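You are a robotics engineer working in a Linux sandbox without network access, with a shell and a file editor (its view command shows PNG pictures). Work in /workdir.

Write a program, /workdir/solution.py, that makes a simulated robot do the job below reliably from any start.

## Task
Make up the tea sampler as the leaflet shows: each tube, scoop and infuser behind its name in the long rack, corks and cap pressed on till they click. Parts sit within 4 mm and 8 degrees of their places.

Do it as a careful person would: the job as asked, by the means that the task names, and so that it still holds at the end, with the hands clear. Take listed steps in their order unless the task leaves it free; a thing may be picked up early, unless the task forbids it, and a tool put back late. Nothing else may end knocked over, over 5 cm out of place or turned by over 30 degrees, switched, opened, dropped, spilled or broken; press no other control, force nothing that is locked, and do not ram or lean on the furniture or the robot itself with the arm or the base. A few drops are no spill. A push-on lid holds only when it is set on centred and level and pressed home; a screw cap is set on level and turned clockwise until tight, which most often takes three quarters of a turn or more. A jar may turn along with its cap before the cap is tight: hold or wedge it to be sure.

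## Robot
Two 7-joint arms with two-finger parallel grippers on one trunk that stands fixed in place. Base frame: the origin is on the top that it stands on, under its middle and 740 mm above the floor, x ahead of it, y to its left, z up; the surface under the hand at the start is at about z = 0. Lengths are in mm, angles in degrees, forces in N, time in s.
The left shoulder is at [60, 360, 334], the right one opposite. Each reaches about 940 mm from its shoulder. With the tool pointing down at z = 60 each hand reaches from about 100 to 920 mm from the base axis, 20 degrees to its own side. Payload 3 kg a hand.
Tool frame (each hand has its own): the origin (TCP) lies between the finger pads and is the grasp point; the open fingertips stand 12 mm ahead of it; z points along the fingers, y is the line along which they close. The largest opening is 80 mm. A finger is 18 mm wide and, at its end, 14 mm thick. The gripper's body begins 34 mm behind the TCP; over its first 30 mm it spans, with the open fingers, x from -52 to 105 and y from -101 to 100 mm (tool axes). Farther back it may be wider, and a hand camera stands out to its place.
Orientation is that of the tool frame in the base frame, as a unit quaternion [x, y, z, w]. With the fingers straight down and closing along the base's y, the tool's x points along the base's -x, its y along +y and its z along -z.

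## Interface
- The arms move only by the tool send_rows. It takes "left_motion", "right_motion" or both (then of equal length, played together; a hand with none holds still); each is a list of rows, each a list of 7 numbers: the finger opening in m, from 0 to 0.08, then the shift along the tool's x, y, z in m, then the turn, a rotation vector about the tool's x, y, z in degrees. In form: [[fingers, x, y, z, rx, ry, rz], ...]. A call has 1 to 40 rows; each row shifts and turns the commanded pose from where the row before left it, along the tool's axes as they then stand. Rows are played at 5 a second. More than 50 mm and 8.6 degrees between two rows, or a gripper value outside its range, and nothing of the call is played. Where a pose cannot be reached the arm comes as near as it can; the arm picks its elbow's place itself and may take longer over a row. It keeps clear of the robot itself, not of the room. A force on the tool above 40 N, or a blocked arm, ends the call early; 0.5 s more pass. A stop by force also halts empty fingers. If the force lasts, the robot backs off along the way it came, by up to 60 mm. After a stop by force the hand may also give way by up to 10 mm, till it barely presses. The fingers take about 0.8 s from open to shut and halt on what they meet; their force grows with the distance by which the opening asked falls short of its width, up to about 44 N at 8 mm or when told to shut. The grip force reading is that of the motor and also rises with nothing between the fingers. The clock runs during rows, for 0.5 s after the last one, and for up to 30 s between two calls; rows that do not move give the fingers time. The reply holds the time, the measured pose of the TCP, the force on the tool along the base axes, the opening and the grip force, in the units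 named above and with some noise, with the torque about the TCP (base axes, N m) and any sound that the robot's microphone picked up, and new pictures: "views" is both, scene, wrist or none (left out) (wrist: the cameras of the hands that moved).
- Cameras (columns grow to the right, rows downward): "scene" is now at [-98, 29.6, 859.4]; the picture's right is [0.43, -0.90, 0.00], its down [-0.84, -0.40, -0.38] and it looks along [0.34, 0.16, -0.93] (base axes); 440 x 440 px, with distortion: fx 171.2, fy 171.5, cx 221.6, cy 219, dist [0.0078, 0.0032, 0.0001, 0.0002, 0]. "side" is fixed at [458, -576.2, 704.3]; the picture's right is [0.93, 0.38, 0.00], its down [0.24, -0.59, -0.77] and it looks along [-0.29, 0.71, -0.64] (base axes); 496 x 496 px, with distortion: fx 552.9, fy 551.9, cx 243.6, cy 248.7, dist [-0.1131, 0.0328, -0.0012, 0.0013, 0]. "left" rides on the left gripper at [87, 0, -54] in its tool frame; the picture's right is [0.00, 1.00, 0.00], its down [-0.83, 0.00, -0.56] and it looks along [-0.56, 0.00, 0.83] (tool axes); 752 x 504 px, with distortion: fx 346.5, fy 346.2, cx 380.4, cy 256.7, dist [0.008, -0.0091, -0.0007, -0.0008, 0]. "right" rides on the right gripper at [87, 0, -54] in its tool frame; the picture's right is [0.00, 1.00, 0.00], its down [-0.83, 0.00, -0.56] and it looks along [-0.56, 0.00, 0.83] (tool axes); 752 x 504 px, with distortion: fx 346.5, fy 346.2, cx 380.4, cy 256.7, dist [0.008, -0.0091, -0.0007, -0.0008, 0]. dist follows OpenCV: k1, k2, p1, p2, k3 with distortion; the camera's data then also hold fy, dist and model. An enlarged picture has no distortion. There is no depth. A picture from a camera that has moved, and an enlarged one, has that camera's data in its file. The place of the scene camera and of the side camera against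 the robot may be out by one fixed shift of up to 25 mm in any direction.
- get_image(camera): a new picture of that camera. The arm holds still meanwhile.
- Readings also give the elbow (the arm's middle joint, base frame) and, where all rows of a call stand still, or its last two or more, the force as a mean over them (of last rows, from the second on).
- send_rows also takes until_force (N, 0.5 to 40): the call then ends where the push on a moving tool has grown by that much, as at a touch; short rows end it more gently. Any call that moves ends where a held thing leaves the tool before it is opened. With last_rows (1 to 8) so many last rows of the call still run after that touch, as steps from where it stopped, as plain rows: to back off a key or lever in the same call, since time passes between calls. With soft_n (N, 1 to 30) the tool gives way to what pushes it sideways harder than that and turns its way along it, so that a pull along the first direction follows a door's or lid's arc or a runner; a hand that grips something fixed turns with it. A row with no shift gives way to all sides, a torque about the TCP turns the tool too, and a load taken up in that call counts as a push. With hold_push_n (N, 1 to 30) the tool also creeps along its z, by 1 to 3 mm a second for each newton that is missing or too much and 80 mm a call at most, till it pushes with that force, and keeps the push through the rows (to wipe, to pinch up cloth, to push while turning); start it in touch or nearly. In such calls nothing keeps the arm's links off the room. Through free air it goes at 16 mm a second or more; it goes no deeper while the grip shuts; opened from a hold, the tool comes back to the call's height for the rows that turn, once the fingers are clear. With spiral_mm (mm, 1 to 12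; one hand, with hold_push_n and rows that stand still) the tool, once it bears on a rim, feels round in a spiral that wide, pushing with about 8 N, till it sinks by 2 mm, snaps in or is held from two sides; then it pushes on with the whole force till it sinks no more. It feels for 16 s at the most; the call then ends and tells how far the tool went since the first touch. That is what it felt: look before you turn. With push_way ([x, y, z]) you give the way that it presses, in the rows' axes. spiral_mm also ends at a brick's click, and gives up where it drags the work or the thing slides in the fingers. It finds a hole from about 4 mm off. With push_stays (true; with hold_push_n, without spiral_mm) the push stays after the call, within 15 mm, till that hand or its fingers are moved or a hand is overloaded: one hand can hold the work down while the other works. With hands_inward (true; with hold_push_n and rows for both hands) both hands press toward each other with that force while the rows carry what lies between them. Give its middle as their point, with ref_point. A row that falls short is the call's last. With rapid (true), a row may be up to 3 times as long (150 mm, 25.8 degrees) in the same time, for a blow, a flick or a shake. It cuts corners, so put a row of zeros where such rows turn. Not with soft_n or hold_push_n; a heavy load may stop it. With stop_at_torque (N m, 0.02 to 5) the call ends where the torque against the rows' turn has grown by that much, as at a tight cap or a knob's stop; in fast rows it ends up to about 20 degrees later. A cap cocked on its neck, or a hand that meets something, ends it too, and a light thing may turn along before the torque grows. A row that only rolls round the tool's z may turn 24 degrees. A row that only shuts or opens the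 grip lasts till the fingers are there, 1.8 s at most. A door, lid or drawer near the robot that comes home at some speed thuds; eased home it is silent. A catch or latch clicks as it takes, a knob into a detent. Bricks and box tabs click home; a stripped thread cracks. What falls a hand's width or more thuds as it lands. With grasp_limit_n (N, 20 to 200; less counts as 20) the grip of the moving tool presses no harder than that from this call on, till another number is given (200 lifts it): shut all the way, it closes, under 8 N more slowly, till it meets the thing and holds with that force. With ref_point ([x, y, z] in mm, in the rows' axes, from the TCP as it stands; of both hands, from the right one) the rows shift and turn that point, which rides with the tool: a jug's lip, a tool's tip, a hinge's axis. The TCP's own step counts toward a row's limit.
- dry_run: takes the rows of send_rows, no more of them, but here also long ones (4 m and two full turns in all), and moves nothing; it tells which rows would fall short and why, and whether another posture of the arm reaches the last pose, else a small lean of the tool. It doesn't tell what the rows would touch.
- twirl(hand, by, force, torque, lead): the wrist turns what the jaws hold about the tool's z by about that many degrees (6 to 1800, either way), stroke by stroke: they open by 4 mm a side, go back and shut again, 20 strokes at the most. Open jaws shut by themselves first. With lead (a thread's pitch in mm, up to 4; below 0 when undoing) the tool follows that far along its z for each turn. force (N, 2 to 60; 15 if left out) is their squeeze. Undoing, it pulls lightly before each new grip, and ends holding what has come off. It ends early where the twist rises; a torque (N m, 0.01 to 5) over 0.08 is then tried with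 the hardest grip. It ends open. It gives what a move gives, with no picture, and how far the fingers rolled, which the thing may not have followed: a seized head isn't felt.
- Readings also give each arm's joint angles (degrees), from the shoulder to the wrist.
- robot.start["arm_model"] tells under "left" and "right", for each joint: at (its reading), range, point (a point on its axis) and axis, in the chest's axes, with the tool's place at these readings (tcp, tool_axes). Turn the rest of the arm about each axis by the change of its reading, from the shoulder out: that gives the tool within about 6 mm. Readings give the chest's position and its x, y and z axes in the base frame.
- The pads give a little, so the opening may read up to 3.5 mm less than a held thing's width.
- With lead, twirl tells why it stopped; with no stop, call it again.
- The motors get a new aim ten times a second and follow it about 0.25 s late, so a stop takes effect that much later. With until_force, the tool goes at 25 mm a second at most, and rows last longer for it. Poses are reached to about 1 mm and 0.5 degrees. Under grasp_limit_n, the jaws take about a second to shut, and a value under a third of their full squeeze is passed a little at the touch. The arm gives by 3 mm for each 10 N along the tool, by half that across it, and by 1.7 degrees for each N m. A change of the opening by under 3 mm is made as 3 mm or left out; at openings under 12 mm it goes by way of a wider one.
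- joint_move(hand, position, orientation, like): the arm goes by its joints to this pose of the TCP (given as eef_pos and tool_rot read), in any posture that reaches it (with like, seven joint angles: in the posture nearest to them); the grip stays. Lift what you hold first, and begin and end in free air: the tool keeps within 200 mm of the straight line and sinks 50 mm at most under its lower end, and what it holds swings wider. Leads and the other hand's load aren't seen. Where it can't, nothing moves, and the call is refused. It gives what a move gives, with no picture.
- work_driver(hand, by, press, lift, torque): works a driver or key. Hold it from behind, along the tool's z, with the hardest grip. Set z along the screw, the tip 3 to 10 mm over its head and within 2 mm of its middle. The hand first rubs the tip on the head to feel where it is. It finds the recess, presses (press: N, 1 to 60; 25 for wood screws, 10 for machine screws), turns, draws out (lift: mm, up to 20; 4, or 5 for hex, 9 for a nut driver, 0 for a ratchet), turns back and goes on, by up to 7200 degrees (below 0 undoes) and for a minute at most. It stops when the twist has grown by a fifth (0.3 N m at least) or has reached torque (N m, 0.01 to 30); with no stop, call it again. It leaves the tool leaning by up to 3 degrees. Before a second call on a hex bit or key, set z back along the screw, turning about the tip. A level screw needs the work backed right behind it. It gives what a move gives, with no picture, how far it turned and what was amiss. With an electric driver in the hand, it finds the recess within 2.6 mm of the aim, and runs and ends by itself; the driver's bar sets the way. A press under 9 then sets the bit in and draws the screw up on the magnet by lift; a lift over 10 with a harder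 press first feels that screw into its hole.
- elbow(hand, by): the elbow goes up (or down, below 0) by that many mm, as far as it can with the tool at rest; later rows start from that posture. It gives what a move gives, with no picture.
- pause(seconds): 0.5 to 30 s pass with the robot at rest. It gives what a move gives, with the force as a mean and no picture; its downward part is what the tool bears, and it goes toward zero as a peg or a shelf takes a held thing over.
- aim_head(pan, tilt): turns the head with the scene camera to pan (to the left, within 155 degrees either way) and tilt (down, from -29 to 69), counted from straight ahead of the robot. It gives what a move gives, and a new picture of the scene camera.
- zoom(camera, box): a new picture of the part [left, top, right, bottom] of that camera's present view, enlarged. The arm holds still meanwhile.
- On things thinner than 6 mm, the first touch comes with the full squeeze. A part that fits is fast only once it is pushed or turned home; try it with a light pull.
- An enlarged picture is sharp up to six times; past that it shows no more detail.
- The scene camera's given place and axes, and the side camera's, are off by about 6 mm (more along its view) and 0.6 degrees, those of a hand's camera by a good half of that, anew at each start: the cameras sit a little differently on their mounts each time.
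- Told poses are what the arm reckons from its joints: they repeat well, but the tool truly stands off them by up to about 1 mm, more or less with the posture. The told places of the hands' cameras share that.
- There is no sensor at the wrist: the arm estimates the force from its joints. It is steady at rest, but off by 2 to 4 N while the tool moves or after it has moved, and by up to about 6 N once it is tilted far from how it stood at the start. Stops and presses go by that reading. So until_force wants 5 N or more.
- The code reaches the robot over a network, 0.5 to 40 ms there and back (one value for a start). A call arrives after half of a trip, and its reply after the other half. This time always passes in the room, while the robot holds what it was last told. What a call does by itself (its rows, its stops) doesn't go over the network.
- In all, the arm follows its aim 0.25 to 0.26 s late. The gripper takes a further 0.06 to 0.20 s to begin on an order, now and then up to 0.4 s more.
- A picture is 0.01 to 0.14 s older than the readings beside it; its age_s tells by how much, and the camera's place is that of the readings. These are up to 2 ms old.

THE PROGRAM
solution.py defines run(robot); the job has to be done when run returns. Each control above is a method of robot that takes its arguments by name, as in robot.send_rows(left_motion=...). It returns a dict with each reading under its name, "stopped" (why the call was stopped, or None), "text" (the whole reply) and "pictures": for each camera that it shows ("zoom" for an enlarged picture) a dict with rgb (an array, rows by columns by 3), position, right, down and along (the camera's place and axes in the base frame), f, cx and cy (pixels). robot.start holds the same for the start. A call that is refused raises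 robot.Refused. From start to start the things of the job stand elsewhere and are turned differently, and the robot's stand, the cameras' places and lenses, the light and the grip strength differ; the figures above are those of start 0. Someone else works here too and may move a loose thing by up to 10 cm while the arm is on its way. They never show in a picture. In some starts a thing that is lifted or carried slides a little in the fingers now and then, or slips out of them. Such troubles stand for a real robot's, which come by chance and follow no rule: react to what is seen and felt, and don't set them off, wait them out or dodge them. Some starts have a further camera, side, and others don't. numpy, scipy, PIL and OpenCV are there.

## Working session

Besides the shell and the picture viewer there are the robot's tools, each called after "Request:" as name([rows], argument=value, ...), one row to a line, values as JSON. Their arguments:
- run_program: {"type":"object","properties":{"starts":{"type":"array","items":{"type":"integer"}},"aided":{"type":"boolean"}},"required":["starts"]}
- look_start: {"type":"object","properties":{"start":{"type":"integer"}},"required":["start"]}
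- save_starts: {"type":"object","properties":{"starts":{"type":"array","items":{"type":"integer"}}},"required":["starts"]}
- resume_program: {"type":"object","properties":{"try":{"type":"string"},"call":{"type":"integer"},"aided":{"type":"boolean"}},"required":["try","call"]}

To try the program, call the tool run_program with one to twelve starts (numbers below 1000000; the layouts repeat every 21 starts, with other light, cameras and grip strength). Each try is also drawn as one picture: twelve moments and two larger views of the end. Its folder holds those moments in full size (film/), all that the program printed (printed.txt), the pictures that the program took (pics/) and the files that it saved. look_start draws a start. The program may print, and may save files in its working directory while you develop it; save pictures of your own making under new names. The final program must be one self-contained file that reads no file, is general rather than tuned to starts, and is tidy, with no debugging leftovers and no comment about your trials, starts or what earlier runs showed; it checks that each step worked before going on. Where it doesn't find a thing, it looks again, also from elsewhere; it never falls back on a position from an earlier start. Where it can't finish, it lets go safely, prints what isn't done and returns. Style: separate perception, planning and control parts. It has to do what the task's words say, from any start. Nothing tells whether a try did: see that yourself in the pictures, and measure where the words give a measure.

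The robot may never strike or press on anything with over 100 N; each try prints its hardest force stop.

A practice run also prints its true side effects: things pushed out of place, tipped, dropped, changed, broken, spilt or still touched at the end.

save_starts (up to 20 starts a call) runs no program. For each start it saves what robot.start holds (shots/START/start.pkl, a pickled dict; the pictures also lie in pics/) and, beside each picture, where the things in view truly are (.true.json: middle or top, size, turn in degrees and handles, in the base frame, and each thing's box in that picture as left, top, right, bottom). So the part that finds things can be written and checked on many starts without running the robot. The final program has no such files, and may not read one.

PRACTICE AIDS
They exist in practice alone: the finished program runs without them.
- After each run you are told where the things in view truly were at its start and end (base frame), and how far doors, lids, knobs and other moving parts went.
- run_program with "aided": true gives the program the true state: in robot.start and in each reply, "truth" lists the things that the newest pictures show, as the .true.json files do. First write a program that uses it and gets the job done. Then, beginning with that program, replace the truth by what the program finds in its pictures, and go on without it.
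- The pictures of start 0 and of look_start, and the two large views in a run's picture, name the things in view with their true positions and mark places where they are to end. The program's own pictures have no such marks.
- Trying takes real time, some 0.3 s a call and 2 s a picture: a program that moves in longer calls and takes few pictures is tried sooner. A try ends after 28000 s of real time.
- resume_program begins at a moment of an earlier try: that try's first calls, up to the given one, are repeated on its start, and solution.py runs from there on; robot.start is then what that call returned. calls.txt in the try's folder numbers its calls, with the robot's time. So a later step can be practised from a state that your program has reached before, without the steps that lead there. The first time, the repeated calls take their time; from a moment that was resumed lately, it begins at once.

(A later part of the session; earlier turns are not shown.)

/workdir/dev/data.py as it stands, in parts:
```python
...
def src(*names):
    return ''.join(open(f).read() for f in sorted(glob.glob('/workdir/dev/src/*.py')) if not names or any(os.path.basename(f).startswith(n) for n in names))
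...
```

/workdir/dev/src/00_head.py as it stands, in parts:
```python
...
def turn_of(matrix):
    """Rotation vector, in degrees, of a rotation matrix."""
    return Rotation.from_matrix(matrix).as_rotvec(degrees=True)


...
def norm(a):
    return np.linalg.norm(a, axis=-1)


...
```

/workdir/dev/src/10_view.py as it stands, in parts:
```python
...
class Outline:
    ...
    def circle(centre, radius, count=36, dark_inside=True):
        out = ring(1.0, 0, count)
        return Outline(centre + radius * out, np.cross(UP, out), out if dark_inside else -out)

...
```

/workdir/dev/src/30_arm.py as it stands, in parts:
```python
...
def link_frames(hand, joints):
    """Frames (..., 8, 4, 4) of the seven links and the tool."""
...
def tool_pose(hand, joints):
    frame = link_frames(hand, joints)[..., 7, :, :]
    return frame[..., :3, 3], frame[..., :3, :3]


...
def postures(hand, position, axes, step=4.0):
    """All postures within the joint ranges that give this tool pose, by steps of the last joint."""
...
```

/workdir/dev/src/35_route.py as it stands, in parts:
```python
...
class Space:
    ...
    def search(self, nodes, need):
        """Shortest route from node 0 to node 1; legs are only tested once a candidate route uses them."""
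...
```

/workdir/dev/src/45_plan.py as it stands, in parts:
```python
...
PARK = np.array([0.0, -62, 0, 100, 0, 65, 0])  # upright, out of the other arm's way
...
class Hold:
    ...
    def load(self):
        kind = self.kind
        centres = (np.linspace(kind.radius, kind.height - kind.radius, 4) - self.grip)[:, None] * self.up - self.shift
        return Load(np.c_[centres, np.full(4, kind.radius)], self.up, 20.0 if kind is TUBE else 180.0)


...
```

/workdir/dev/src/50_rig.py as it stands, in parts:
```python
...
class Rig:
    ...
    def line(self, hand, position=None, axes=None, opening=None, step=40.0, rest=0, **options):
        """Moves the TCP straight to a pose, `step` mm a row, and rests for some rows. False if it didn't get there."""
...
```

Request:
run_program(starts=[42,44,45,46,49,51,52,53,54,55,57,61], aided=true)

```text
start 42: the program ran to its end; ended at 379 s after 175 calls; force stops 0; side effects: none; picture: runs/017_start42/film.png
truly, at the start (base frame, mm): sampler rack middle [203.0, 181.0, 21.0], turned -93.0 degrees; mint tube middle [233.0, -157.0, 56.0], turned -113.0 degrees; rose tube middle [176.0, 466.0, 56.0], turned -82.0 degrees; chamomile tube middle [302.0, -213.0, 56.0], turned -89.0 degrees; lavender tube middle [184.0, 581.0, 56.0], turned -108.0 degrees; marigold tube middle [234.0, -215.0, 56.0], turned -65.0 degrees; cornflower tube middle [252.0, 577.0, 56.0], turned -84.0 degrees; rosehip tube middle [180.0, 524.0, 56.0], turned -97.0 degrees; cinnamon tube middle [231.0, -99.0, 56.0], turned -104.0 degrees; tea scoop middle [248.0, 519.0, 60.0], turned -94.0 degrees; stick infuser middle [301.0, -156.0, 56.0], turned -88.0 degrees; cork stopper middle [16.0, 224.0, 14.0], turned 165.0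 degrees; cork stopper middle [389.0, 484.0, 14.0], turned -12.0 degrees; cork stopper middle [356.0, 62.0, 14.0], turned 12.0 degrees; cork stopper middle [96.0, 231.0, 14.0], turned 128.0 degrees; cork stopper middle [75.0, 62.0, 14.0], turned -3.0 degrees
truly, at the end (base frame, mm): sampler rack middle [203.0, 181.0, 21.0], turned -93.0 degrees; mint tube middle [209.0, 307.0, 62.0], turned -162.0 degrees; rose tube middle [176.0, 466.0, 56.0], turned -82.0 degrees; chamomile tube middle [302.0, -213.0, 56.0], turned -89.0 degrees; lavender tube middle [184.0, 581.0, 56.0], turned -108.0 degrees; marigold tube middle [234.0, -215.0, 56.0], turned -65.0 degrees; cornflower tube middle [252.0, 577.0, 56.0], turned -84.0 degrees; rosehip tube middle [180.0, 524.0, 56.0], turned -97.0 degrees; cinnamon tube middle [231.0, -99.0, 56.0], turned -104.0 degrees; tea scoop middle [248.0, 519.0, 60.0], turned -94.0 degrees; stick infuser middle [301.0, -156.0, 56.0], turned -88.0 degrees; cork stopper middle [16.0, 224.0, 14.0], turned 165.0 degrees; cork stopper middle [389.0, 484.0, 14.0], turned -12.0 degrees; cork stopper middle [356.0, 62.0, 14.0], turned 12.0 degrees; cork stopper middle [470.0, -239.0, 14.0], turned 104.0 degrees; cork stopper middle [440.0, -120.0, 14.0], turned -69.0 degrees
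SETBACK rose 243 the rose is not where it was
SETBACK rose 296 the rose is not where it was
SETBACK rose 352 the rose is not where it was
FAILED rose

start 44: the program ran to its end; ended at 807 s after 472 calls; force stops 0; side effects: none; picture: runs/017_start44/film.png
truly, at the start (base frame, mm): sampler rack middle [308.0, 224.0, 21.0], turned -87.0 degrees; mint tube middle [273.0, -127.0, 56.0], turned -123.0 degrees; rose tube middle [334.0, 486.0, 56.0], turned -82.0 degrees; chamomile tube middle [333.0, -193.0, 56.0], turned -99.0 degrees; lavender tube middle [343.0, 602.0, 56.0], turned -108.0 degrees; marigold tube middle [265.0, -184.0, 56.0], turned -75.0 degrees; cornflower tube middle [410.0, 597.0, 56.0], turned -84.0 degrees; rosehip tube middle [338.0, 544.0, 56.0], turned -97.0 degrees; cinnamon tube middle [281.0, -69.0, 56.0], turned -114.0 degrees; tea scoop middle [406.0, 539.0, 60.0], turned -94.0 degrees; stick infuser middle [340.0, -136.0, 56.0], turned -98.0 degrees; cork stopper middle [152.0, 448.0, 14.0], turned -68.0 degrees; cork stopper middle [173.0, 193.0, 14.0], turned 37.0 degrees; cork stopper middle [399.0, 270.0, 14.0], turned 31.0 degrees; cork stopper middle [418.0, 187.0, 14.0], turned 15.0 degrees; cork stopper middle [177.0, 88.0, 14.0], turned -143.0 degrees
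truly, at the end (base frame, mm): sampler rack middle [308.0, 224.0, 21.0], turned -87.0 degrees; mint tube middle [303.0, 350.0, 62.0], turned -45.0 degrees; rose tube middle [304.0, 314.0, 62.0], turned -134.0 degrees; chamomile tube middle [306.0, 278.0, 62.0], turned -9.0 degrees; lavender tube middle [308.0, 242.0, 62.0], turned 165.0 degrees; marigold tube middle [309.0, 206.0, 62.0], turned -177.0 degrees; cornflower tube middle [311.0, 170.0, 62.0], turned -91.0 degrees; rosehip tube middle [312.0, 134.0, 62.0], turned -146.0 degrees; cinnamon tube middle [313.0, 98.0, 62.0], turned -81.0 degrees; tea scoop middle [406.0, 539.0, 60.0], turned -94.0 degrees; stick infuser middle [340.0, -136.0, 56.0], turned -98.0 degrees; cork stopper middle [303.0, 350.0, 115.0], turned 22.0 degrees; cork stopper middle [225.0, 181.0, 14.0], turned 33.0 degrees; cork stopper middle [307.0, 278.0, 115.0], turned 7.0 degrees; cork stopper middle [418.0, 187.0, 14.0], turned 15.0 degrees; cork stopper middle [177.0, 88.0, 14.0], turned -143.0 degrees
SETBACK cork 502 the cork didn't click
SETBACK cork 659 the cork didn't click
SETBACK cork 717 stopped in row 3 (right hand): the held thing left
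SETBACK cork 768 the cork is not where it was
FAILED cork

start 45: the program ran to its end; ended at 1155 s after 701 calls; force stops 0; side effects: none; picture: runs/017_start45/film.png
truly, at the start (base frame, mm): sampler rack middle [260.0, 320.0, 21.0], turned -90.0 degrees; mint tube middle [280.0, -13.0, 56.0], turned -115.0 degrees; rose tube middle [164.0, 587.0, 56.0], turned -68.0 degrees; chamomile tube middle [348.0, -72.0, 56.0], turned -91.0 degrees; lavender tube middle [143.0, 701.0, 56.0], turned -94.0 degrees; marigold tube middle [280.0, -71.0, 56.0], turned -67.0 degrees; cornflower tube middle [210.0, 713.0, 56.0], turned -70.0 degrees; rosehip tube middle [154.0, 644.0, 56.0], turned -83.0 degrees; cinnamon tube middle [280.0, 45.0, 56.0], turned -106.0 degrees; tea scoop middle [220.0, 656.0, 60.0], turned -80.0 degrees; stick infuser middle [348.0, -14.0, 56.0], turned -90.0 degrees; cork stopper middle [528.0, 556.0, 14.0], turned 165.0 degrees; cork stopper middle [380.0, 111.0, 14.0], turned 141.0 degrees; cork stopper middle [420.0, 190.0, 14.0], turned 129.0 degrees; cork stopper middle [417.0, 521.0, 14.0], turned 150.0 degrees; cork stopper middle [88.0, 79.0, 14.0], turned 91.0 degrees
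truly, at the end (base frame, mm): sampler rack middle [260.0, 320.0, 21.0], turned -90.0 degrees; mint tube middle [259.0, 447.0, 62.0], turned 170.0 degrees; rose tube middle [260.0, 410.0, 62.0], turned -26.0 degrees; chamomile tube middle [260.0, 373.0, 62.0], turned -150.0 degrees; lavender tube middle [260.0, 338.0, 62.0], turned 65.0 degrees; marigold tube middle [260.0, 301.0, 62.0], turned -31.0 degrees; cornflower tube middle [259.0, 266.0, 62.0], turned 179.0 degrees; rosehip tube middle [260.0, 231.0, 62.0], turned 169.0 degrees; cinnamon tube middle [260.0, 194.0, 62.0], turned -85.0 degrees; tea scoop middle [261.0, 483.0, 66.0], turned -86.0 degrees; stick infuser middle [259.0, 157.0, 62.0], turned -60.0 degrees; cork stopper middle [259.0, 447.0, 114.0], turned 49.0 degrees; cork stopper middle [259.0, 266.0, 114.0], turned 156.0 degrees; cork stopper middle [260.0, 338.0, 114.0], turned 159.0 degrees; cork stopper middle [260.0, 410.0, 114.0], turned -115.0 degrees; cork stopper middle [260.0, 231.0, 114.0], turned 23.0 degrees
SETBACK rose 213 the rose is not where it was
SETBACK rosehip 509 the rosehip is not where it was
SETBACK cork 653 the part is not in the fingers
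done

start 46: the program ran to its end; ended at 786 s after 444 calls; force stops 0; side effects: none; picture: runs/017_start46/film.png
truly, at the start (base frame, mm): sampler rack middle [277.0, 242.0, 21.0], turned -86.0 degrees; mint tube middle [267.0, -60.0, 56.0], turned -112.0 degrees; rose tube middle [294.0, 512.0, 56.0], turned -55.0 degrees; chamomile tube middle [338.0, -114.0, 56.0], turned -88.0 degrees; lavender tube middle [248.0, 618.0, 56.0], turned -81.0 degrees; marigold tube middle [270.0, -118.0, 56.0], turned -64.0 degrees; cornflower tube middle [311.0, 645.0, 56.0], turned -57.0 degrees; rosehip tube middle [271.0, 565.0, 56.0], turned -70.0 degrees; cinnamon tube middle [264.0, -2.0, 56.0], turned -103.0 degrees; tea scoop middle [334.0, 592.0, 60.0], turned -67.0 degrees; stick infuser middle [335.0, -56.0, 56.0], turned -87.0 degrees; cork stopper middle [169.0, 93.0, 14.0], turned 120.0 degrees; cork stopper middle [404.0, 278.0, 14.0], turned -22.0 degrees; cork stopper middle [88.0, 223.0, 14.0], turned 176.0 degrees; cork stopper middle [402.0, 17.0, 14.0], turned -39.0 degrees; cork stopper middle [374.0, 159.0, 14.0], turned 149.0 degrees
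truly, at the end (base frame, mm): sampler rack middle [277.0, 242.0, 21.0], turned -86.0 degrees; mint tube middle [267.0, 368.0, 62.0], turned -17.0 degrees; rose tube middle [270.0, 332.0, 62.0], turned -95.0 degrees; chamomile tube middle [273.0, 296.0, 62.0], turned -24.0 degrees; lavender tube middle [275.0, 260.0, 62.0], turned -151.0 degrees; marigold tube middle [278.0, 224.0, 62.0], turned 16.0 degrees; cornflower tube middle [281.0, 188.0, 62.0], turned -172.0 degrees; rosehip tube middle [283.0, 152.0, 62.0], turned -161.0 degrees; cinnamon tube middle [287.0, 116.0, 62.0], turned -99.0 degrees; tea scoop middle [334.0, 592.0, 60.0], turned -67.0 degrees; stick infuser middle [335.0, -56.0, 56.0], turned -87.0 degrees; cork stopper middle [169.0, 93.0, 14.0], turned 120.0 degrees; cork stopper middle [267.0, 368.0, 115.0], turned -2.0 degrees; cork stopper middle [273.0, 296.0, 115.0], turned 163.0 degrees; cork stopper middle [402.0, 17.0, 14.0], turned -39.0 degrees; cork stopper middle [374.0, 159.0, 14.0], turned 149.0 degrees
SETBACK rose 181 the rose is not where it was
SETBACK cork 554 the cork didn't click
SETBACK cork 649 the cork didn't click
SETBACK cork 747 the cork didn't click
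FAILED cork

start 49: the program ran to its end; ended at 1026 s after 632 calls; force stops 0; side effects: none; picture: runs/017_start49/film.png
truly, at the start (base frame, mm): sampler rack middle [228.0, -20.0, 21.0], turned -83.0 degrees; mint tube middle [263.0, -346.0, 56.0], turned -124.0 degrees; rose tube middle [246.0, 235.0, 56.0], turned -90.0 degrees; chamomile tube middle [322.0, -413.0, 56.0], turned -100.0 degrees; lavender tube middle [271.0, 349.0, 56.0], turned -116.0 degrees; marigold tube middle [254.0, -403.0, 56.0], turned -76.0 degrees; cornflower tube middle [337.0, 334.0, 56.0], turned -92.0 degrees; rosehip tube middle [258.0, 292.0, 56.0], turned -105.0 degrees; cinnamon tube middle [272.0, -288.0, 56.0], turned -115.0 degrees; tea scoop middle [325.0, 278.0, 60.0], turned -102.0 degrees; stick infuser middle [330.0, -356.0, 56.0], turned -99.0 degrees; cork stopper middle [331.0, -35.0, 14.0], turned 81.0 degrees; cork stopper middle [455.0, -86.0, 14.0], turned 157.0 degrees; cork stopper middle [352.0, 147.0, 14.0], turned 90.0 degrees; cork stopper middle [419.0, -261.0, 14.0], turned 91.0 degrees; cork stopper middle [85.0, -125.0, 14.0], turned -17.0 degrees
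truly, at the end (base frame, mm): sampler rack middle [228.0, -20.0, 21.0], turned -83.0 degrees; mint tube middle [212.0, 106.0, 62.0], turned 109.0 degrees; rose tube middle [216.0, 69.0, 62.0], turned -98.0 degrees; chamomile tube middle [221.0, 33.0, 62.0], turned 118.0 degrees; lavender tube middle [226.0, -2.0, 62.0], turned -125.0 degrees; marigold tube middle [230.0, -38.0, 62.0], turned -174.0 degrees; cornflower tube middle [235.0, -74.0, 62.0], turned -124.0 degrees; rosehip tube middle [239.0, -110.0, 62.0], turned 22.0 degrees; cinnamon tube middle [245.0, -145.0, 62.0], turned -137.0 degrees; tea scoop middle [325.0, 278.0, 60.0], turned -102.0 degrees; stick infuser middle [330.0, -356.0, 56.0], turned -99.0 degrees; cork stopper middle [226.0, -2.0, 114.0], turned 52.0 degrees; cork stopper middle [235.0, -74.0, 114.0], turned 128.0 degrees; cork stopper middle [212.0, 106.0, 114.0], turned 98.0 degrees; cork stopper middle [245.0, -145.0, 114.0], turned 60.0 degrees; cork stopper middle [230.0, -38.0, 114.0], turned -17.0 degrees
SETBACK cork 654 stopped in row 4 (left hand): the held thing left 
SETBACK scoop 886 the scoop is not where it was
SETBACK scoop 936 the scoop is not where it was
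SETBACK scoop 987 the scoop is not where it was
FAILED scoop

start 51: the program ran to its end; ended at 317 s after 139 calls; force stops 0; side effects: none; picture: runs/017_start51/film.png
truly, at the start (base frame, mm): sampler rack middle [269.0, 232.0, 21.0], turned -88.0 degrees; mint tube middle [264.0, -98.0, 56.0], turned -111.0 degrees; rose tube middle [153.0, 516.0, 56.0], turned -77.0 degrees; chamomile tube middle [336.0, -150.0, 56.0], turned -87.0 degrees; lavender tube middle [150.0, 632.0, 56.0], turned -103.0 degrees; marigold tube middle [268.0, -155.0, 56.0], turned -63.0 degrees; cornflower tube middle [218.0, 634.0, 56.0], turned -79.0 degrees; rosehip tube middle [152.0, 574.0, 56.0], turned -92.0 degrees; cinnamon tube middle [260.0, -40.0, 56.0], turned -102.0 degrees; tea scoop middle [220.0, 576.0, 60.0], turned -89.0 degrees; stick infuser middle [332.0, -93.0, 56.0], turned -86.0 degrees; cork stopper middle [422.0, 240.0, 14.0], turned 86.0 degrees; cork stopper middle [416.0, 436.0, 14.0], turned -143.0 degrees; cork stopper middle [149.0, 228.0, 14.0], turned -90.0 degrees; cork stopper middle [147.0, 164.0, 14.0], turned -31.0 degrees; cork stopper middle [45.0, 78.0, 14.0], turned 134.0 degrees
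truly, at the end (base frame, mm): sampler rack middle [269.0, 232.0, 21.0], turned -88.0 degrees; mint tube middle [265.0, 358.0, 62.0], turned -2.0 degrees; rose tube middle [153.0, 516.0, 56.0], turned -77.0 degrees; chamomile tube middle [336.0, -150.0, 56.0], turned -87.0 degrees; lavender tube middle [150.0, 632.0, 56.0], turned -103.0 degrees; marigold tube middle [268.0, -155.0, 56.0], turned -63.0 degrees; cornflower tube middle [218.0, 634.0, 56.0], turned -79.0 degrees; rosehip tube middle [152.0, 574.0, 56.0], turned -92.0 degrees; cinnamon tube middle [260.0, -40.0, 56.0], turned -102.0 degrees; tea scoop middle [220.0, 576.0, 60.0], turned -89.0 degrees; stick infuser middle [332.0, -93.0, 56.0], turned -86.0 degrees; cork stopper middle [422.0, 240.0, 14.0], turned 86.0 degrees; cork stopper middle [416.0, 436.0, 14.0], turned -143.0 degrees; cork stopper middle [149.0, 228.0, 14.0], turned -90.0 degrees; cork stopper middle [147.0, 164.0, 14.0], turned -31.0 degrees; cork stopper middle [45.0, 78.0, 14.0], turned 134.0 degrees
SETBACK rose 177 the rose is not where it was
SETBACK rose 234 the rose is not where it was
SETBACK rose 292 the rose is not where it was
FAILED rose

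start 52: the program ran to its end; ended at 863 s after 590 calls; force stops 0; side effects: none; picture: runs/017_start52/film.png
truly, at the start (base frame, mm): sampler rack middle [288.0, -20.0, 21.0], turned -80.0 degrees; mint tube middle [314.0, -372.0, 56.0], turned -117.0 degrees; rose tube middle [252.0, 241.0, 56.0], turned -77.0 degrees; chamomile tube middle [379.0, -433.0, 56.0], turned -93.0 degrees; lavender tube middle [249.0, 357.0, 56.0], turned -103.0 degrees; marigold tube middle [311.0, -430.0, 56.0], turned -69.0 degrees; cornflower tube middle [317.0, 359.0, 56.0], turned -79.0 degrees; rosehip tube middle [251.0, 299.0, 56.0], turned -92.0 degrees; cinnamon tube middle [316.0, -314.0, 56.0], turned -108.0 degrees; tea scoop middle [319.0, 301.0, 60.0], turned -89.0 degrees; stick infuser middle [382.0, -375.0, 56.0], turned -92.0 degrees; cork stopper middle [144.0, 236.0, 14.0], turned 83.0 degrees; cork stopper middle [126.0, 181.0, 14.0], turned 156.0 degrees; cork stopper middle [99.0, -54.0, 14.0], turned -99.0 degrees; cork stopper middle [489.0, -274.0, 14.0], turned 23.0 degrees; cork stopper middle [107.0, -122.0, 14.0], turned -12.0 degrees
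truly, at the end (base frame, mm): sampler rack middle [288.0, -20.0, 21.0], turned -80.0 degrees; mint tube middle [265.0, 103.0, 62.0], turned -1.0 degrees; rose tube middle [271.0, 68.0, 62.0], turned -96.0 degrees; chamomile tube middle [278.0, 33.0, 62.0], turned 37.0 degrees; lavender tube middle [285.0, -3.0, 62.0], turned -140.0 degrees; marigold tube middle [292.0, -38.0, 62.0], turned 134.0 degrees; cornflower tube middle [298.0, -72.0, 62.0], turned -76.0 degrees; rosehip tube middle [304.0, -109.0, 62.0], turned -156.0 degrees; cinnamon tube middle [310.0, -144.0, 62.0], turned -88.0 degrees; tea scoop middle [259.0, 140.0, 66.0], turned -78.0 degrees; stick infuser middle [317.0, -180.0, 62.0], turned -71.0 degrees; cork stopper middle [265.0, 103.0, 114.0], turned 86.0 degrees; cork stopper middle [271.0, 68.0, 114.0], turned 145.0 degrees; cork stopper middle [278.0, 33.0, 114.0], turned -160.0 degrees; cork stopper middle [310.0, -144.0, 114.0], turned -41.0 degrees; cork stopper middle [292.0, -38.0, 114.0], turned -7.0 degrees
SETBACK cap 831 out of reach
SETBACK cap 837 out of reach
SETBACK cap 840 out of reach
SETBACK cap 843 out of reach
SETBACK cap 846 out of reach
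SETBACK cap 849 out of reach
SETBACK cap 851 out of reach
SETBACK cap 854 out of reach
SETBACK cap 857 out of reach
SETBACK cap 860 out of reach
SETBACK cap 862 out of reach
FAILED cap

start 53: the program ran to its end; ended at 259 s after 76 calls; force stops 0; side effects: none; picture: runs/017_start53/film.png
truly, at the start (base frame, mm): sampler rack middle [246.0, 319.0, 21.0], turned -93.0 degrees; mint tube middle [294.0, 7.0, 56.0], turned -116.0 degrees; rose tube middle [241.0, 610.0, 56.0], turned -80.0 degrees; chamomile tube middle [361.0, -52.0, 56.0], turned -92.0 degrees; lavender tube middle [245.0, 726.0, 56.0], turned -106.0 degrees; marigold tube middle [293.0, -51.0, 56.0], turned -68.0 degrees; cornflower tube middle [313.0, 724.0, 56.0], turned -82.0 degrees; rosehip tube middle [243.0, 668.0, 56.0], turned -95.0 degrees; cinnamon tube middle [295.0, 65.0, 56.0], turned -107.0 degrees; tea scoop middle [311.0, 666.0, 60.0], turned -92.0 degrees; stick infuser middle [362.0, 6.0, 56.0], turned -91.0 degrees; cork stopper middle [356.0, 532.0, 14.0], turned 32.0 degrees; cork stopper middle [361.0, 300.0, 14.0], turned -22.0 degrees; cork stopper middle [433.0, 401.0, 14.0], turned 69.0 degrees; cork stopper middle [492.0, 10.0, 14.0], turned 178.0 degrees; cork stopper middle [444.0, 491.0, 14.0], turned -50.0 degrees
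truly, at the end (base frame, mm): sampler rack middle [246.0, 319.0, 21.0], turned -93.0 degrees; mint tube middle [294.0, 7.0, 56.0], turned -116.0 degrees; rose tube middle [241.0, 610.0, 56.0], turned -80.0 degrees; chamomile tube middle [361.0, -52.0, 56.0], turned -92.0 degrees; lavender tube middle [245.0, 726.0, 56.0], turned -106.0 degrees; marigold tube middle [293.0, -51.0, 56.0], turned -68.0 degrees; cornflower tube middle [313.0, 724.0, 56.0], turned -82.0 degrees; rosehip tube middle [243.0, 668.0, 56.0], turned -95.0 degrees; cinnamon tube middle [295.0, 65.0, 56.0], turned -107.0 degrees; tea scoop middle [311.0, 666.0, 60.0], turned -92.0 degrees; stick infuser middle [362.0, 6.0, 56.0], turned -91.0 degrees; cork stopper middle [356.0, 532.0, 14.0], turned 32.0 degrees; cork stopper middle [361.0, 300.0, 14.0], turned -22.0 degrees; cork stopper middle [433.0, 401.0, 14.0], turned 69.0 degrees; cork stopper middle [492.0, 10.0, 14.0], turned 178.0 degrees; cork stopper middle [444.0, 491.0, 14.0], turned -50.0 degrees
SETBACK room 118 out of reach
SETBACK room 133 out of reach
SETBACK room 146 out of reach
SETBACK room 160 out of reach
SETBACK room 174 out of reach
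SETBACK room 188 out of reach
SETBACK room 203 out of reach
SETBACK room 216 out of reach
SETBACK room 230 out of reach
SETBACK room 244 out of reach
SETBACK room 259 out of reach
FAILED room

start 54: the program ran to its end; ended at 1030 s after 594 calls; force stops 0; side effects: none; picture: runs/017_start54/film.png
truly, at the start (base frame, mm): sampler rack middle [267.0, 104.0, 21.0], turned -89.0 degrees; mint tube middle [287.0, -219.0, 56.0], turned -102.0 degrees; rose tube middle [300.0, 423.0, 56.0], turned -105.0 degrees; chamomile tube middle [366.0, -260.0, 56.0], turned -78.0 degrees; lavender tube middle [352.0, 527.0, 56.0], turned -131.0 degrees; marigold tube middle [300.0, -276.0, 56.0], turned -54.0 degrees; cornflower tube middle [413.0, 496.0, 56.0], turned -107.0 degrees; rosehip tube middle [326.0, 475.0, 56.0], turned -120.0 degrees; cinnamon tube middle [274.0, -162.0, 56.0], turned -93.0 degrees; tea scoop middle [387.0, 444.0, 60.0], turned -117.0 degrees; stick infuser middle [353.0, -204.0, 56.0], turned -77.0 degrees; cork stopper middle [168.0, 398.0, 14.0], turned -70.0 degrees; cork stopper middle [358.0, 141.0, 14.0], turned -2.0 degrees; cork stopper middle [114.0, 23.0, 14.0], turned -39.0 degrees; cork stopper middle [88.0, 84.0, 14.0], turned 109.0 degrees; cork stopper middle [403.0, -46.0, 14.0], turned -100.0 degrees
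truly, at the end (base frame, mm): sampler rack middle [267.0, 104.0, 21.0], turned -89.0 degrees; mint tube middle [263.0, 229.0, 62.0], turned -116.0 degrees; rose tube middle [265.0, 194.0, 62.0], turned -73.0 degrees; chamomile tube middle [266.0, 158.0, 62.0], turned -16.0 degrees; lavender tube middle [267.0, 122.0, 62.0], turned 111.0 degrees; marigold tube middle [267.0, 85.0, 62.0], turned 16.0 degrees; cornflower tube middle [268.0, 50.0, 62.0], turned -120.0 degrees; rosehip tube middle [269.0, 13.0, 62.0], turned 137.0 degrees; cinnamon tube middle [270.0, -22.0, 62.0], turned -76.0 degrees; tea scoop middle [387.0, 444.0, 60.0], turned -117.0 degrees; stick infuser middle [353.0, -204.0, 56.0], turned -77.0 degrees; cork stopper middle [263.0, 229.0, 114.0], turned 177.0 degrees; cork stopper middle [267.0, 122.0, 114.0], turned -30.0 degrees; cork stopper middle [268.0, 50.0, 114.0], turned -164.0 degrees; cork stopper middle [267.0, 85.0, 114.0], turned 20.0 degrees; cork stopper middle [269.0, 14.0, 115.0], turned -84.0 degrees
SETBACK cork 405 the cork lies otherwise
SETBACK scoop 832 the scoop is not where it was
SETBACK scoop 903 the scoop is not where it was
SETBACK scoop 993 the scoop is not where it was
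FAILED scoop

start 55: the program crashed; ended at 897 s after 595 calls; force stops 0; side effects: none; picture: runs/017_start55/film.png
truly, at the start (base frame, mm): sampler rack middle [276.0, 120.0, 21.0], turned -81.0 degrees; mint tube middle [296.0, -209.0, 56.0], turned -103.0 degrees; rose tube middle [306.0, 404.0, 56.0], turned -62.0 degrees; chamomile tube middle [374.0, -251.0, 56.0], turned -79.0 degrees; lavender tube middle [274.0, 516.0, 56.0], turned -88.0 degrees; marigold tube middle [308.0, -265.0, 56.0], turned -55.0 degrees; cornflower tube middle [340.0, 534.0, 56.0], turned -64.0 degrees; rosehip tube middle [290.0, 460.0, 56.0], turned -77.0 degrees; cinnamon tube middle [283.0, -152.0, 56.0], turned -94.0 degrees; tea scoop middle [355.0, 478.0, 60.0], turned -74.0 degrees; stick infuser middle [362.0, -194.0, 56.0], turned -78.0 degrees; cork stopper middle [172.0, 454.0, 14.0], turned 39.0 degrees; cork stopper middle [121.0, 41.0, 14.0], turned -143.0 degrees; cork stopper middle [454.0, 55.0, 14.0], turned -105.0 degrees; cork stopper middle [454.0, 309.0, 14.0], turned -45.0 degrees; cork stopper middle [97.0, 225.0, 14.0], turned -69.0 degrees
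truly, at the end (base frame, mm): sampler rack middle [276.0, 120.0, 21.0], turned -81.0 degrees; mint tube middle [256.0, 244.0, 62.0], turned 146.0 degrees; rose tube middle [261.0, 208.0, 62.0], turned -67.0 degrees; chamomile tube middle [268.0, 174.0, 62.0], turned -24.0 degrees; lavender tube middle [273.0, 138.0, 62.0], turned 174.0 degrees; marigold tube middle [279.0, 102.0, 62.0], turned 15.0 degrees; cornflower tube middle [284.0, 67.0, 62.0], turned -145.0 degrees; rosehip tube middle [291.0, 30.0, 62.0], turned -161.0 degrees; cinnamon tube middle [296.0, -5.0, 62.0], turned -70.0 degrees; tea scoop middle [355.0, 478.0, 60.0], turned -74.0 degrees; stick infuser middle [362.0, -194.0, 56.0], turned -78.0 degrees; cork stopper middle [256.0, 244.0, 114.0], turned 105.0 degrees; cork stopper middle [279.0, 102.0, 114.0], turned 83.0 degrees; cork stopper middle [284.0, 67.0, 114.0], turned -52.0 degrees; cork stopper middle [261.0, 208.0, 114.0], turned 16.0 degrees; cork stopper middle [268.0, 174.0, 115.0], turned -73.0 degrees
SETBACK cork 567 the cork didn't click
SETBACK cork 802 the cork is not where it was
Traceback (most recent call last):
  File "solution.py", line 1844, in run
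    try: _run(spy)
         ~~~~^^^^^
  File "solution.py", line 1811, in run
    Job(robot).run()
    ~~~~~~~~~~~~~~^^
  File "solution.py", line 1789, in run
    self.step(step)
    ~~~~~~~~~^^^^^^
  File "solution.py", line 1781, in step
    self.deliver(*(self.next_cork() if step == "cork" else (self.scene.named(step)[0], step.replace("cap", "infuser"))))
                   ~~~~~~~~~~~~~~^^
  File "solution.py", line 1767, in next_cork
    i, j = min(zip(*linear_sum_assignment(cost)), key=lambda pair: pair[1])
                    ~~~~~~~~~~~~~~~~~~~~~^^^^^^
ValueError: expected a matrix (2-D array), got a 1 array

start 57: the program crashed; ended at 853 s after 544 calls; force stops 0; side effects: none; picture: runs/017_start57/film.png
truly, at the start (base frame, mm): sampler rack middle [288.0, 229.0, 21.0], turned -94.0 degrees; mint tube middle [304.0, -90.0, 56.0], turned -139.0 degrees; rose tube middle [341.0, 490.0, 56.0], turned -71.0 degrees; chamomile tube middle [343.0, -170.0, 56.0], turned -115.0 degrees; lavender tube middle [327.0, 605.0, 56.0], turned -97.0 degrees; marigold tube middle [281.0, -143.0, 56.0], turned -91.0 degrees; cornflower tube middle [395.0, 613.0, 56.0], turned -73.0 degrees; rosehip tube middle [334.0, 548.0, 56.0], turned -86.0 degrees; cinnamon tube middle [328.0, -37.0, 56.0], turned -130.0 degrees; tea scoop middle [402.0, 556.0, 60.0], turned -83.0 degrees; stick infuser middle [367.0, -117.0, 56.0], turned -114.0 degrees; cork stopper middle [431.0, 224.0, 14.0], turned 121.0 degrees; cork stopper middle [182.0, 511.0, 14.0], turned 118.0 degrees; cork stopper middle [119.0, 185.0, 14.0], turned 107.0 degrees; cork stopper middle [386.0, 93.0, 14.0], turned 27.0 degrees; cork stopper middle [402.0, 292.0, 14.0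], turned -91.0 degrees
truly, at the end (base frame, mm): sampler rack middle [288.0, 229.0, 21.0], turned -94.0 degrees; mint tube middle [297.0, 355.0, 62.0], turned -52.0 degrees; rose tube middle [294.0, 318.0, 62.0], turned -103.0 degrees; chamomile tube middle [291.0, 283.0, 62.0], turned -14.0 degrees; lavender tube middle [289.0, 247.0, 62.0], turned -158.0 degrees; marigold tube middle [286.0, 211.0, 62.0], turned -4.0 degrees; cornflower tube middle [284.0, 175.0, 62.0], turned -168.0 degrees; rosehip tube middle [281.0, 138.0, 62.0], turned -85.0 degrees; cinnamon tube middle [280.0, 103.0, 62.0], turned -113.0 degrees; tea scoop middle [402.0, 556.0, 60.0], turned -83.0 degrees; stick infuser middle [367.0, -117.0, 56.0], turned -114.0 degrees; cork stopper middle [289.0, 247.0, 114.0], turned 153.0 degrees; cork stopper middle [297.0, 355.0, 114.0], turned 87.0 degrees; cork stopper middle [286.0, 211.0, 114.0], turned 89.0 degrees; cork stopper middle [284.0, 175.0, 114.0], turned 54.0 degrees; cork stopper middle [292.0, 283.0, 115.0], turned -77.0 degrees
SETBACK cork 579 the cork didn't click
Traceback (most recent call last):
  File "solution.py", line 1844, in run
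    try: _run(spy)
         ~~~~^^^^^
  File "solution.py", line 1811, in run
    Job(robot).run()
    ~~~~~~~~~~~~~~^^
  File "solution.py", line 1789, in run
    self.step(step)
    ~~~~~~~~~^^^^^^
  File "solution.py", line 1781, in step
    self.deliver(*(self.next_cork() if step == "cork" else (self.scene.named(step)[0], step.replace("cap", "infuser"))))
                   ~~~~~~~~~~~~~~^^
  File "solution.py", line 1767, in next_cork
    i, j = min(zip(*linear_sum_assignment(cost)), key=lambda pair: pair[1])
                    ~~~~~~~~~~~~~~~~~~~~~^^^^^^
ValueError: expected a matrix (2-D array), got a 1 array

start 61: the program ran to its end; ended at 946 s after 671 calls; force stops 0; side effects: ts scoop is still touched; picture: runs/017_start61/film.png
truly, at the start (base frame, mm): sampler rack middle [261.0, -32.0, 21.0], turned 82.0 degrees; mint tube middle [298.0, -390.0, 56.0], turned -96.0 degrees; rose tube middle [298.0, 250.0, 56.0], turned -91.0 degrees; chamomile tube middle [381.0, -422.0, 56.0], turned -72.0 degrees; lavender tube middle [325.0, 363.0, 56.0], turned -117.0 degrees; marigold tube middle [317.0, -445.0, 56.0], turned -48.0 degrees; cornflower tube middle [391.0, 347.0, 56.0], turned -93.0 degrees; rosehip tube middle [312.0, 306.0, 56.0], turned -106.0 degrees; cinnamon tube middle [279.0, -336.0, 56.0], turned -87.0 degrees; tea scoop middle [378.0, 291.0, 60.0], turned -103.0 degrees; stick infuser middle [362.0, -368.0, 56.0], turned -71.0 degrees; cork stopper middle [207.0, 356.0, 14.0], turned -25.0 degrees; cork stopper middle [45.0, 80.0, 14.0], turned 113.0 degrees; cork stopper middle [209.0, 263.0, 14.0], turned -9.0 degrees; cork stopper middle [396.0, 13.0, 14.0], turned 101.0 degrees; cork stopper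 middle [448.0, -222.0, 14.0], turned -24.0 degrees
truly, at the end (base frame, mm): sampler rack middle [261.0, -32.0, 21.0], turned 82.0 degrees; mint tube middle [244.0, -157.0, 62.0], turned -89.0 degrees; rose tube middle [248.0, -122.0, 62.0], turned 20.0 degrees; chamomile tube middle [254.0, -86.0, 62.0], turned 5.0 degrees; lavender tube middle [258.0, -49.0, 62.0], turned -95.0 degrees; marigold tube middle [263.0, -15.0, 62.0], turned 65.0 degrees; cornflower tube middle [268.0, 22.0, 62.0], turned 169.0 degrees; rosehip tube middle [273.0, 58.0, 62.0], turned -122.0 degrees; cinnamon tube middle [277.0, 93.0, 62.0], turned -49.0 degrees; tea scoop middle [379.0, 292.0, 85.0], turned -99.0 degrees; stick infuser middle [362.0, -368.0, 56.0], turned -71.0 degrees; cork stopper middle [277.0, 93.0, 114.0], turned 51.0 degrees; cork stopper middle [263.0, -15.0, 114.0], turned 123.0 degrees; cork stopper middle [273.0, 58.0, 114.0], turned 31.0 degrees; cork stopper middle [258.0, -49.0, 114.0], turned 78.0 degrees; cork stopper middle [244.0, -157.0, 114.0], turned -44.0 degrees
SETBACK scoop 889 the part doesn't go in
GAVE UP the part doesn't go in
```

```bash
cd /workdir; cat > dev/ctx.py <<'E'
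import sys,re
# ctx.py RUN pattern before after [max]
L=[l.rstrip() for l in open('/workdir/runs/%s/notes.txt'%sys.argv[1].replace(':','_start')) if not re.search(r' route \w+ \d',l)]
b,a=int(sys.argv[3]),int(sys.argv[4]); hits=[i for i,l in enumerate(L) if re.search(sys.argv[2],l)][:int(sys.argv[5]) if len(sys.argv)>5 else 1]
print('==',sys.argv[1]); last=-1
for i in hits:
    for j in range(max(i-b,last+1),min(i+a+1,len(L))): print(re.sub(r' +',' ',L[j])[:170]); last=j
E
for s in 42 45 46 51; do python3 dev/ctx.py 017:$s SETBACK 3 0; done; for s in 49 54; do python3 dev/ctx.py 017:$s 'SETBACK scoop' 3 0; done; python3 dev/ctx.py 017:52 SETBACK 4 3; python3 dev/ctx.py 017:53 SETBACK 4 3; grep -h -c POSTURE runs/017*/notes.txt | tr '\n' ' '; grep -h "REFUSED\|route.*None" runs/017*/notes.txt | head
```

```text
== 017:42
104 POSTURE [ 0. -62. 0. 100. 0. 65. 0.] [-162. -49. -6. 99. 152. 152. -18.]
109 see rose [0. 0. 0.] 0.0
111 see rose [ 0.3 0.3 -0.4] 0.35
111 SETBACK rose the rose is not where it was
== 017:45
85 POSTURE [ 0. -62. 0. 100. 0. 65. 0.] [-115. -54. -10. 94. 101. 126. -39.]
90 see rose [0. 0. 0.] 0.0
92 see rose [ 0.8 0.9 -0.2] 0.44
92 SETBACK rose the rose is not where it was
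== 017:46
65 POSTURE [ 0. -62. 0. 100. 0. 65. 0.] [-115. -54. -10. 94. 101. 126. -38.]
70 see rose [0. 0. 0.] 0.0
72 see rose [-0.3 0.5 -0. ] 0.44
72 SETBACK rose the rose is not where it was
== 017:51
69 POSTURE [ 17. -68. -35. 128. -21. 96. -75.] [ 0. -59. -31. 130. -11. 92. -87.]
71 see rose [0. 0. 0.] 0.0
73 see rose [ 1. -0.4 -0. ] 0.31
73 SETBACK rose the rose is not where it was
== 017:49
557 POSTURE [ 0. -62. 0. 100. 0. 65. 0.] [-162. -49. -6. 99. 151. 152. -18.]
562 see scoop [ 0.7 -0.4 -0. ] 0.73
564 see scoop [ 0.3 -0.1 0.1] 0.4
564 SETBACK scoop the scoop is not where it was
== 017:54
517 CARRY scoop [387. 444. 6.] to scoop ('left', 60, False, (0, 0)) 69.0 66.0 0.42 1.0 0.33
520 see scoop [0. 0. 0.] 0.0
522 see scoop [0.9 1.8 0.1] 0.29
522 SETBACK scoop the scoop is not where it was
== 017:52
553 see infuser [-0.1 -0.2 -0.2] 1.0
553 CARRY cap [ 149. -249. -0.] to infuser ('left', 15, False, (0, 0)) -165.0 60.0 0.51 1.0 1.0
558 see cap [-0.4 1. -0.2] 0.96
559 SHORT ["left hand would fall short: row 9, 10, 11 (row 9: the arm would meet the robot's body; short by 5.0 mm and 0.0 degrees; no clear posture reaches the last pose
559 SETBACK cap out of reach
559 CARRY cap [ 149. -248. -0.] to infuser ('left', 15, False, (0, 0)) -93.0 90.0 0.55 1.0 1.0
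562 see cap [-0. -0.2 -0.3] 1.0
563 SHORT ["left hand would fall short: row 10, 11 (row 10: the arm would meet the robot's body; short by 5.0 mm and 1.0 degrees; no clear posture reaches the last pose f
== 017:53
38 parts 18
38 EARLY cork [134. 240. 0.] ('right', 20, False, (0, 0)) 90.0 0.59 1.0
44 see cork [0.1 1.8 0.1] 0.83
45 SHORT ["right hand would fall short: row 10 (row 10: the arm would meet the robot's body; short by 10.0 mm and 1.0 degrees; no clear posture reaches the last pose from
45 SETBACK room out of reach
45 EARLY cork [134. 241. 0.] ('right', 20, False, (0, 0)) 90.0 0.56 1.0
48 see cork [0. 0. 0.] 0.0
49 SHORT ["right hand would fall short: row 13 (row 13: the arm would meet the robot's body; short by 6.0 mm and 1.0 degrees; no clear posture reaches the last pose from 
8 14 18 15 19 12 9 3 9 8 9 8 329 REFUSED joint_move it found no way there; nothing moved
330 REFUSED joint_move it found no way there; nothing moved
331 REFUSED joint_move it found no way there; nothing moved
221 REFUSED joint_move it found no way there; nothing moved
```

```bash
cd /workdir && cat > dev/an23.py <<'E'
import sys,collections; sys.path.insert(0,'dev')
from data import *
exec(src()); np.set_printoptions(suppress=True,linewidth=200)
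C=collections.Counter(); R=[]
for f in sorted(glob.glob('runs/017*/log.pkl')):
    log=pickle.load(open(f,'rb')); last=log[0][2]
    for i,(name,k,r,t) in enumerate(log):
        if name=='joint_move':
            h=k['hand']; a=np.array(last[h+'_joint angles']); like=np.array(k['like'])
            if 'refused' in r: print('REF',f[5:16],i,h[0],a.round().astype(int),like.round().astype(int)); continue
            b=np.array(r[h+'_joint angles']); d=np.abs(b-like).max(); park=np.allclose(like,PARK)
            C[park,tuple(b.round(-1).astype(int)[[0,4]].tolist()) if park else min(int(d//5)*5,30)]+=1
            R.append((f[5:16],i,h[0],park,a,like,b,d,r['time_s']-last['time_s']))
        if 'left_eef_pos' in r: last=r
print(sorted(C.items(),key=str)); pickle.dump(R,open('/tmp/jm.pkl','wb'))
for x in [x for x in R if not x[3] and x[7]>18][:14]: print(*x[:3],*[v.round().astype(int) for v in x[4:7]],round(x[8],1))
E
python3 dev/an23.py
```

```text
REF 017_start44 330 l [-67 -15  88 142  72  32 -93] [ -91   17  107  146   14   53 -124]
REF 017_start44 331 l [-67 -15  88 142  72  32 -93] [ -78    9   97  143   30   45 -117]
REF 017_start44 332 l [-67 -15  88 142  72  32 -93] [ -88   19   96  143   10   53 -124]
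REF 017_start49 222 r [ 26 -44   2 129  -1  65 -96] [  0 -62   0 100   0  65   0]
[((False, 0), 1113), ((False, 10), 9), ((False, 15), 6), ((False, 20), 2), ((False, 25), 1), ((False, 5), 25), ((True, (-120, 100)), 20), ((True, (-160, 150)), 57), ((True, (-20, 20)), 1), ((True, (-50, 50)), 2), ((True, (-70, 70)), 2), ((True, (0, 0)), 159), ((True, (120, -100)), 1), ((True, (40, -40)), 1), ((True, (50, -50)), 16), ((True, (60, -50)), 4), ((True, (90, -80)), 19)]
017_start45 164 l [  0 -62   0 100   0  65   0] [ -3 -59 -43 121  -6  71 -55] [-23 -46 -36 121  14  72 -71] 2.4
017_start45 216 l [  0 -62   0 100   0  65   0] [ 17 -60 -41 114 -23  87 -77] [ -4 -47 -37 115  -5  82 -92] 2.9
017_start45 313 l [  0 -62   0 100  -1  65   0] [ 32 -67 -48 118 -32  56 -18] [ 14 -51 -45 120  -5  50 -37] 2.0
017_start45 343 l [  0 -62   0 100   0  65   0] [ 40 -62 -52 112 -30  50 -11] [ 27 -48 -51 113  -6  45 -27] 2.1
017_start46 143 l [  0 -62   0 100   0  65   0] [ 19 -66 -36 122 -27  89 -82] [  1 -55 -32 123 -13  83 -95] 2.9
017_start46 193 l [  0 -62   0 100   0  65   0] [ 17 -62 -37 120 -25  76 -64] [ -2 -52 -33 121  -8  72 -77] 2.5
```

```bash
cd /workdir && cat > dev/an24.py <<'E'
import sys,collections; sys.path.insert(0,'dev')
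from data import *
exec(src()); np.set_printoptions(suppress=True,linewidth=200)
R=[x for x in pickle.load(open('/tmp/jm.pkl','rb')) if x[3]]
G=collections.defaultdict(list)
for x in R:
    a=x[4]; p0,A0=tool_pose(x[2]=='l' and 'left' or 'right',a); p1,A1=tool_pose(x[2]=='l' and 'left' or 'right',PARK)
    G[int(x[6][0].round(-1))].append((round(norm(p1-p0)),round(norm(turn_of(A1@A0.T))),x[2],a.round().astype(int).tolist(),x[6].round().astype(int).tolist(),round(x[8],1)))
for k in (0,50,90,-120,-160):
    L=sorted(G[k]); L=[l for l in L if l[0]>5]; print(k,len(L),len(G[k]))
    for l in L[::max(len(L)//5,1)][:6]: print('  ',*l)
E
python3 dev/an24.py
```

```text
0 130 159
   41 13 r [46, -59, 4, 97, -41, 87, 20] [0, -62, 0, 100, 0, 65, 0] 2.0
   58 20 l [-54, -58, -5, 98, 48, 93, -18] [0, -62, 0, 100, 0, 65, 0] 2.4
   70 37 r [-78, -55, -3, 99, 74, 107, -9] [0, -62, 0, 100, 0, 65, 0] 3.0
   71 37 r [-78, -56, -3, 100, 74, 107, -9] [0, -62, 0, 100, 0, 65, 0] 2.9
   383 71 l [-15, -68, 24, 134, 20, 73, -56] [0, -62, 0, 100, 0, 65, 0] 2.3
50 16 16
   352 58 l [25, -43, -6, 115, 7, 80, 20] [55, -60, 3, 96, -54, 84, 31] 2.3
   352 58 l [26, -43, -6, 115, 7, 80, 20] [55, -60, 3, 96, -54, 84, 31] 2.2
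   353 58 l [25, -43, -6, 115, 7, 80, 20] [55, -60, 3, 96, -53, 84, 31] 2.1
   360 55 l [12, -42, 6, 114, 10, 82, 16] [55, -60, 3, 96, -54, 84, 31] 3.0
   361 55 l [12, -43, 6, 115, 10, 81, 16] [55, -60, 3, 96, -53, 84, 31] 2.4
   361 55 l [12, -42, 6, 114, 10, 82, 16] [55, -60, 3, 96, -53, 84, 31] 2.2
90 19 19
   362 52 l [15, -38, -21, 111, 16, 73, 2] [91, -57, 8, 94, -82, 108, 39] 3.0
   431 52 r [-6, -37, 28, 106, 14, 80, 20] [91, -57, 8, 94, -82, 109, 39] 3.6
   431 52 r [-6, -36, 28, 106, 14, 80, 20] [91, -57, 8, 94, -82, 109, 39] 3.4
   431 52 r [-5, -37, 28, 106, 14, 80, 20] [91, -57, 8, 94, -82, 109, 39] 3.4
   431 52 r [-5, -36, 28, 106, 14, 80, 20] [91, -57, 8, 94, -82, 108, 39] 3.4
   455 116 l [24, -39, 8, 124, 4, 64, -88] [91, -57, 8, 94, -82, 109, 39] 3.7
-120 20 20
   433 58 r [-24, -29, 24, 110, -23, 68, 4] [-116, -54, -10, 94, 101, 126, -39] 3.6
   474 63 r [23, -35, 12, 121, 3, 55, -23] [-115, -54, -10, 94, 101, 126, -39] 4.8
   505 49 l [20, -32, 12, 123, 1, 51, -2] [-115, -54, -10, 94, 102, 126, -39] 5.3
   604 105 l [-1, -27, 32, 128, 26, 102, 24] [-115, -54, -10, 94, 101, 126, -39] 4.0
   639 72 r [23, 7, 39, 74, -35, 71, -6] [-115, -54, -10, 94, 101, 126, -39] 5.1
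-160 57 57
   393 42 r [17, -30, 3, 104, 0, 67, 20] [-162, -49, -6, 99, 151, 152, -18] 6.5
   478 45 l [26, -26, 6, 111, -1, 58, 12] [-162, -49, -6, 99, 151, 152, -18] 5.9
   539 68 r [24, -13, 13, 97, -10, 60, -23] [-162, -49, -6, 99, 152, 152, -18] 6.1
   560 44 r [20, -11, 17, 96, -13, 60, 17] [-161, -49, -6, 99, 151, 151, -18] 6.6
   602 139 r [9, -7, 33, 96, -23, 64, -88] [-162, -49, -6, 99, 151, 152, -18] 5.7
   665 77 r [0, -15, 21, 126, 6, 67, 19] [-162, -49, -6, 99, 152, 152, -18] 5.4
```

```bash
cd /workdir && cat > dev/an24.py <<'E'
import sys,collections; sys.path.insert(0,'dev')
from data import *
exec(src()); np.set_printoptions(suppress=True,linewidth=200)
R=pickle.load(open('/tmp/jm.pkl','rb'))
el=lambda q:link_frames('right',q)[...,3,:3,3]
im=np.full((700,1400,3),255,np.uint8)
for x in R:
    a,like,b,d=x[4:8]; Q=postures('right',*tool_pose('right',like)); top=el(Q)[:,2].max()
    c=(0,0,255) if d>15 else (0,160,255) if d>5 else (0,0,0)
    cv2.circle(im,(int(350+(el(like)[2]-el(a)[2])*1.2),int(650-(top-el(like)[2])*2)),3 if d>5 else 1,c,-1)
    cv2.circle(im,(int(1050+(el(like)[0]-el(a)[0])*.7),int(350-el(like)[0]*1.)),3 if d>5 else 1,c,-1)
cv2.line(im,(350,0),(350,700),(200,200,200)); cv2.line(im,(278,0),(278,700),(200,200,200)); cv2.line(im,(1050,0),(1050,700),(200,200,200)); cv2.line(im,(700,350),(1400,350),(200,200,200)); cv2.imwrite('v/a.png',im)
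for x in [x for x in R if not x[3] and x[7]>9][::2]: print(*[el(v).round() for v in x[4:7]],round(x[7]))
E
python3 dev/an24.py
```

```text
[  79. -336.  659.] [ 190. -213.  595.] [ 193. -214.  594.] 9
[-180. -360.  555.] [-146. -487.  553.] [-141. -441.  578.] 10
[-181. -360.  555.] [-157. -484.  544.] [-128. -398.  598.] 21
[-180. -362.  556.] [-138. -554.  507.] [-131. -467.  577.] 28
[-180. -360.  556.] [-155. -445.  565.] [-137. -395.  592.] 12
[-180. -359.  555.] [-171. -491.  525.] [-160. -408.  571.] 18
[-180. -359.  555.] [-183. -483.  515.] [-173. -404.  558.] 16
[-180. -361.  555.] [-182. -484.  515.] [-172. -405.  559.] 16
[-180. -358.  556.] [-199. -265.  510.] [-188. -334.  544.] 14
[-181. -359.  555.] [-188. -286.  534.] [-176. -342.  559.] 12
```

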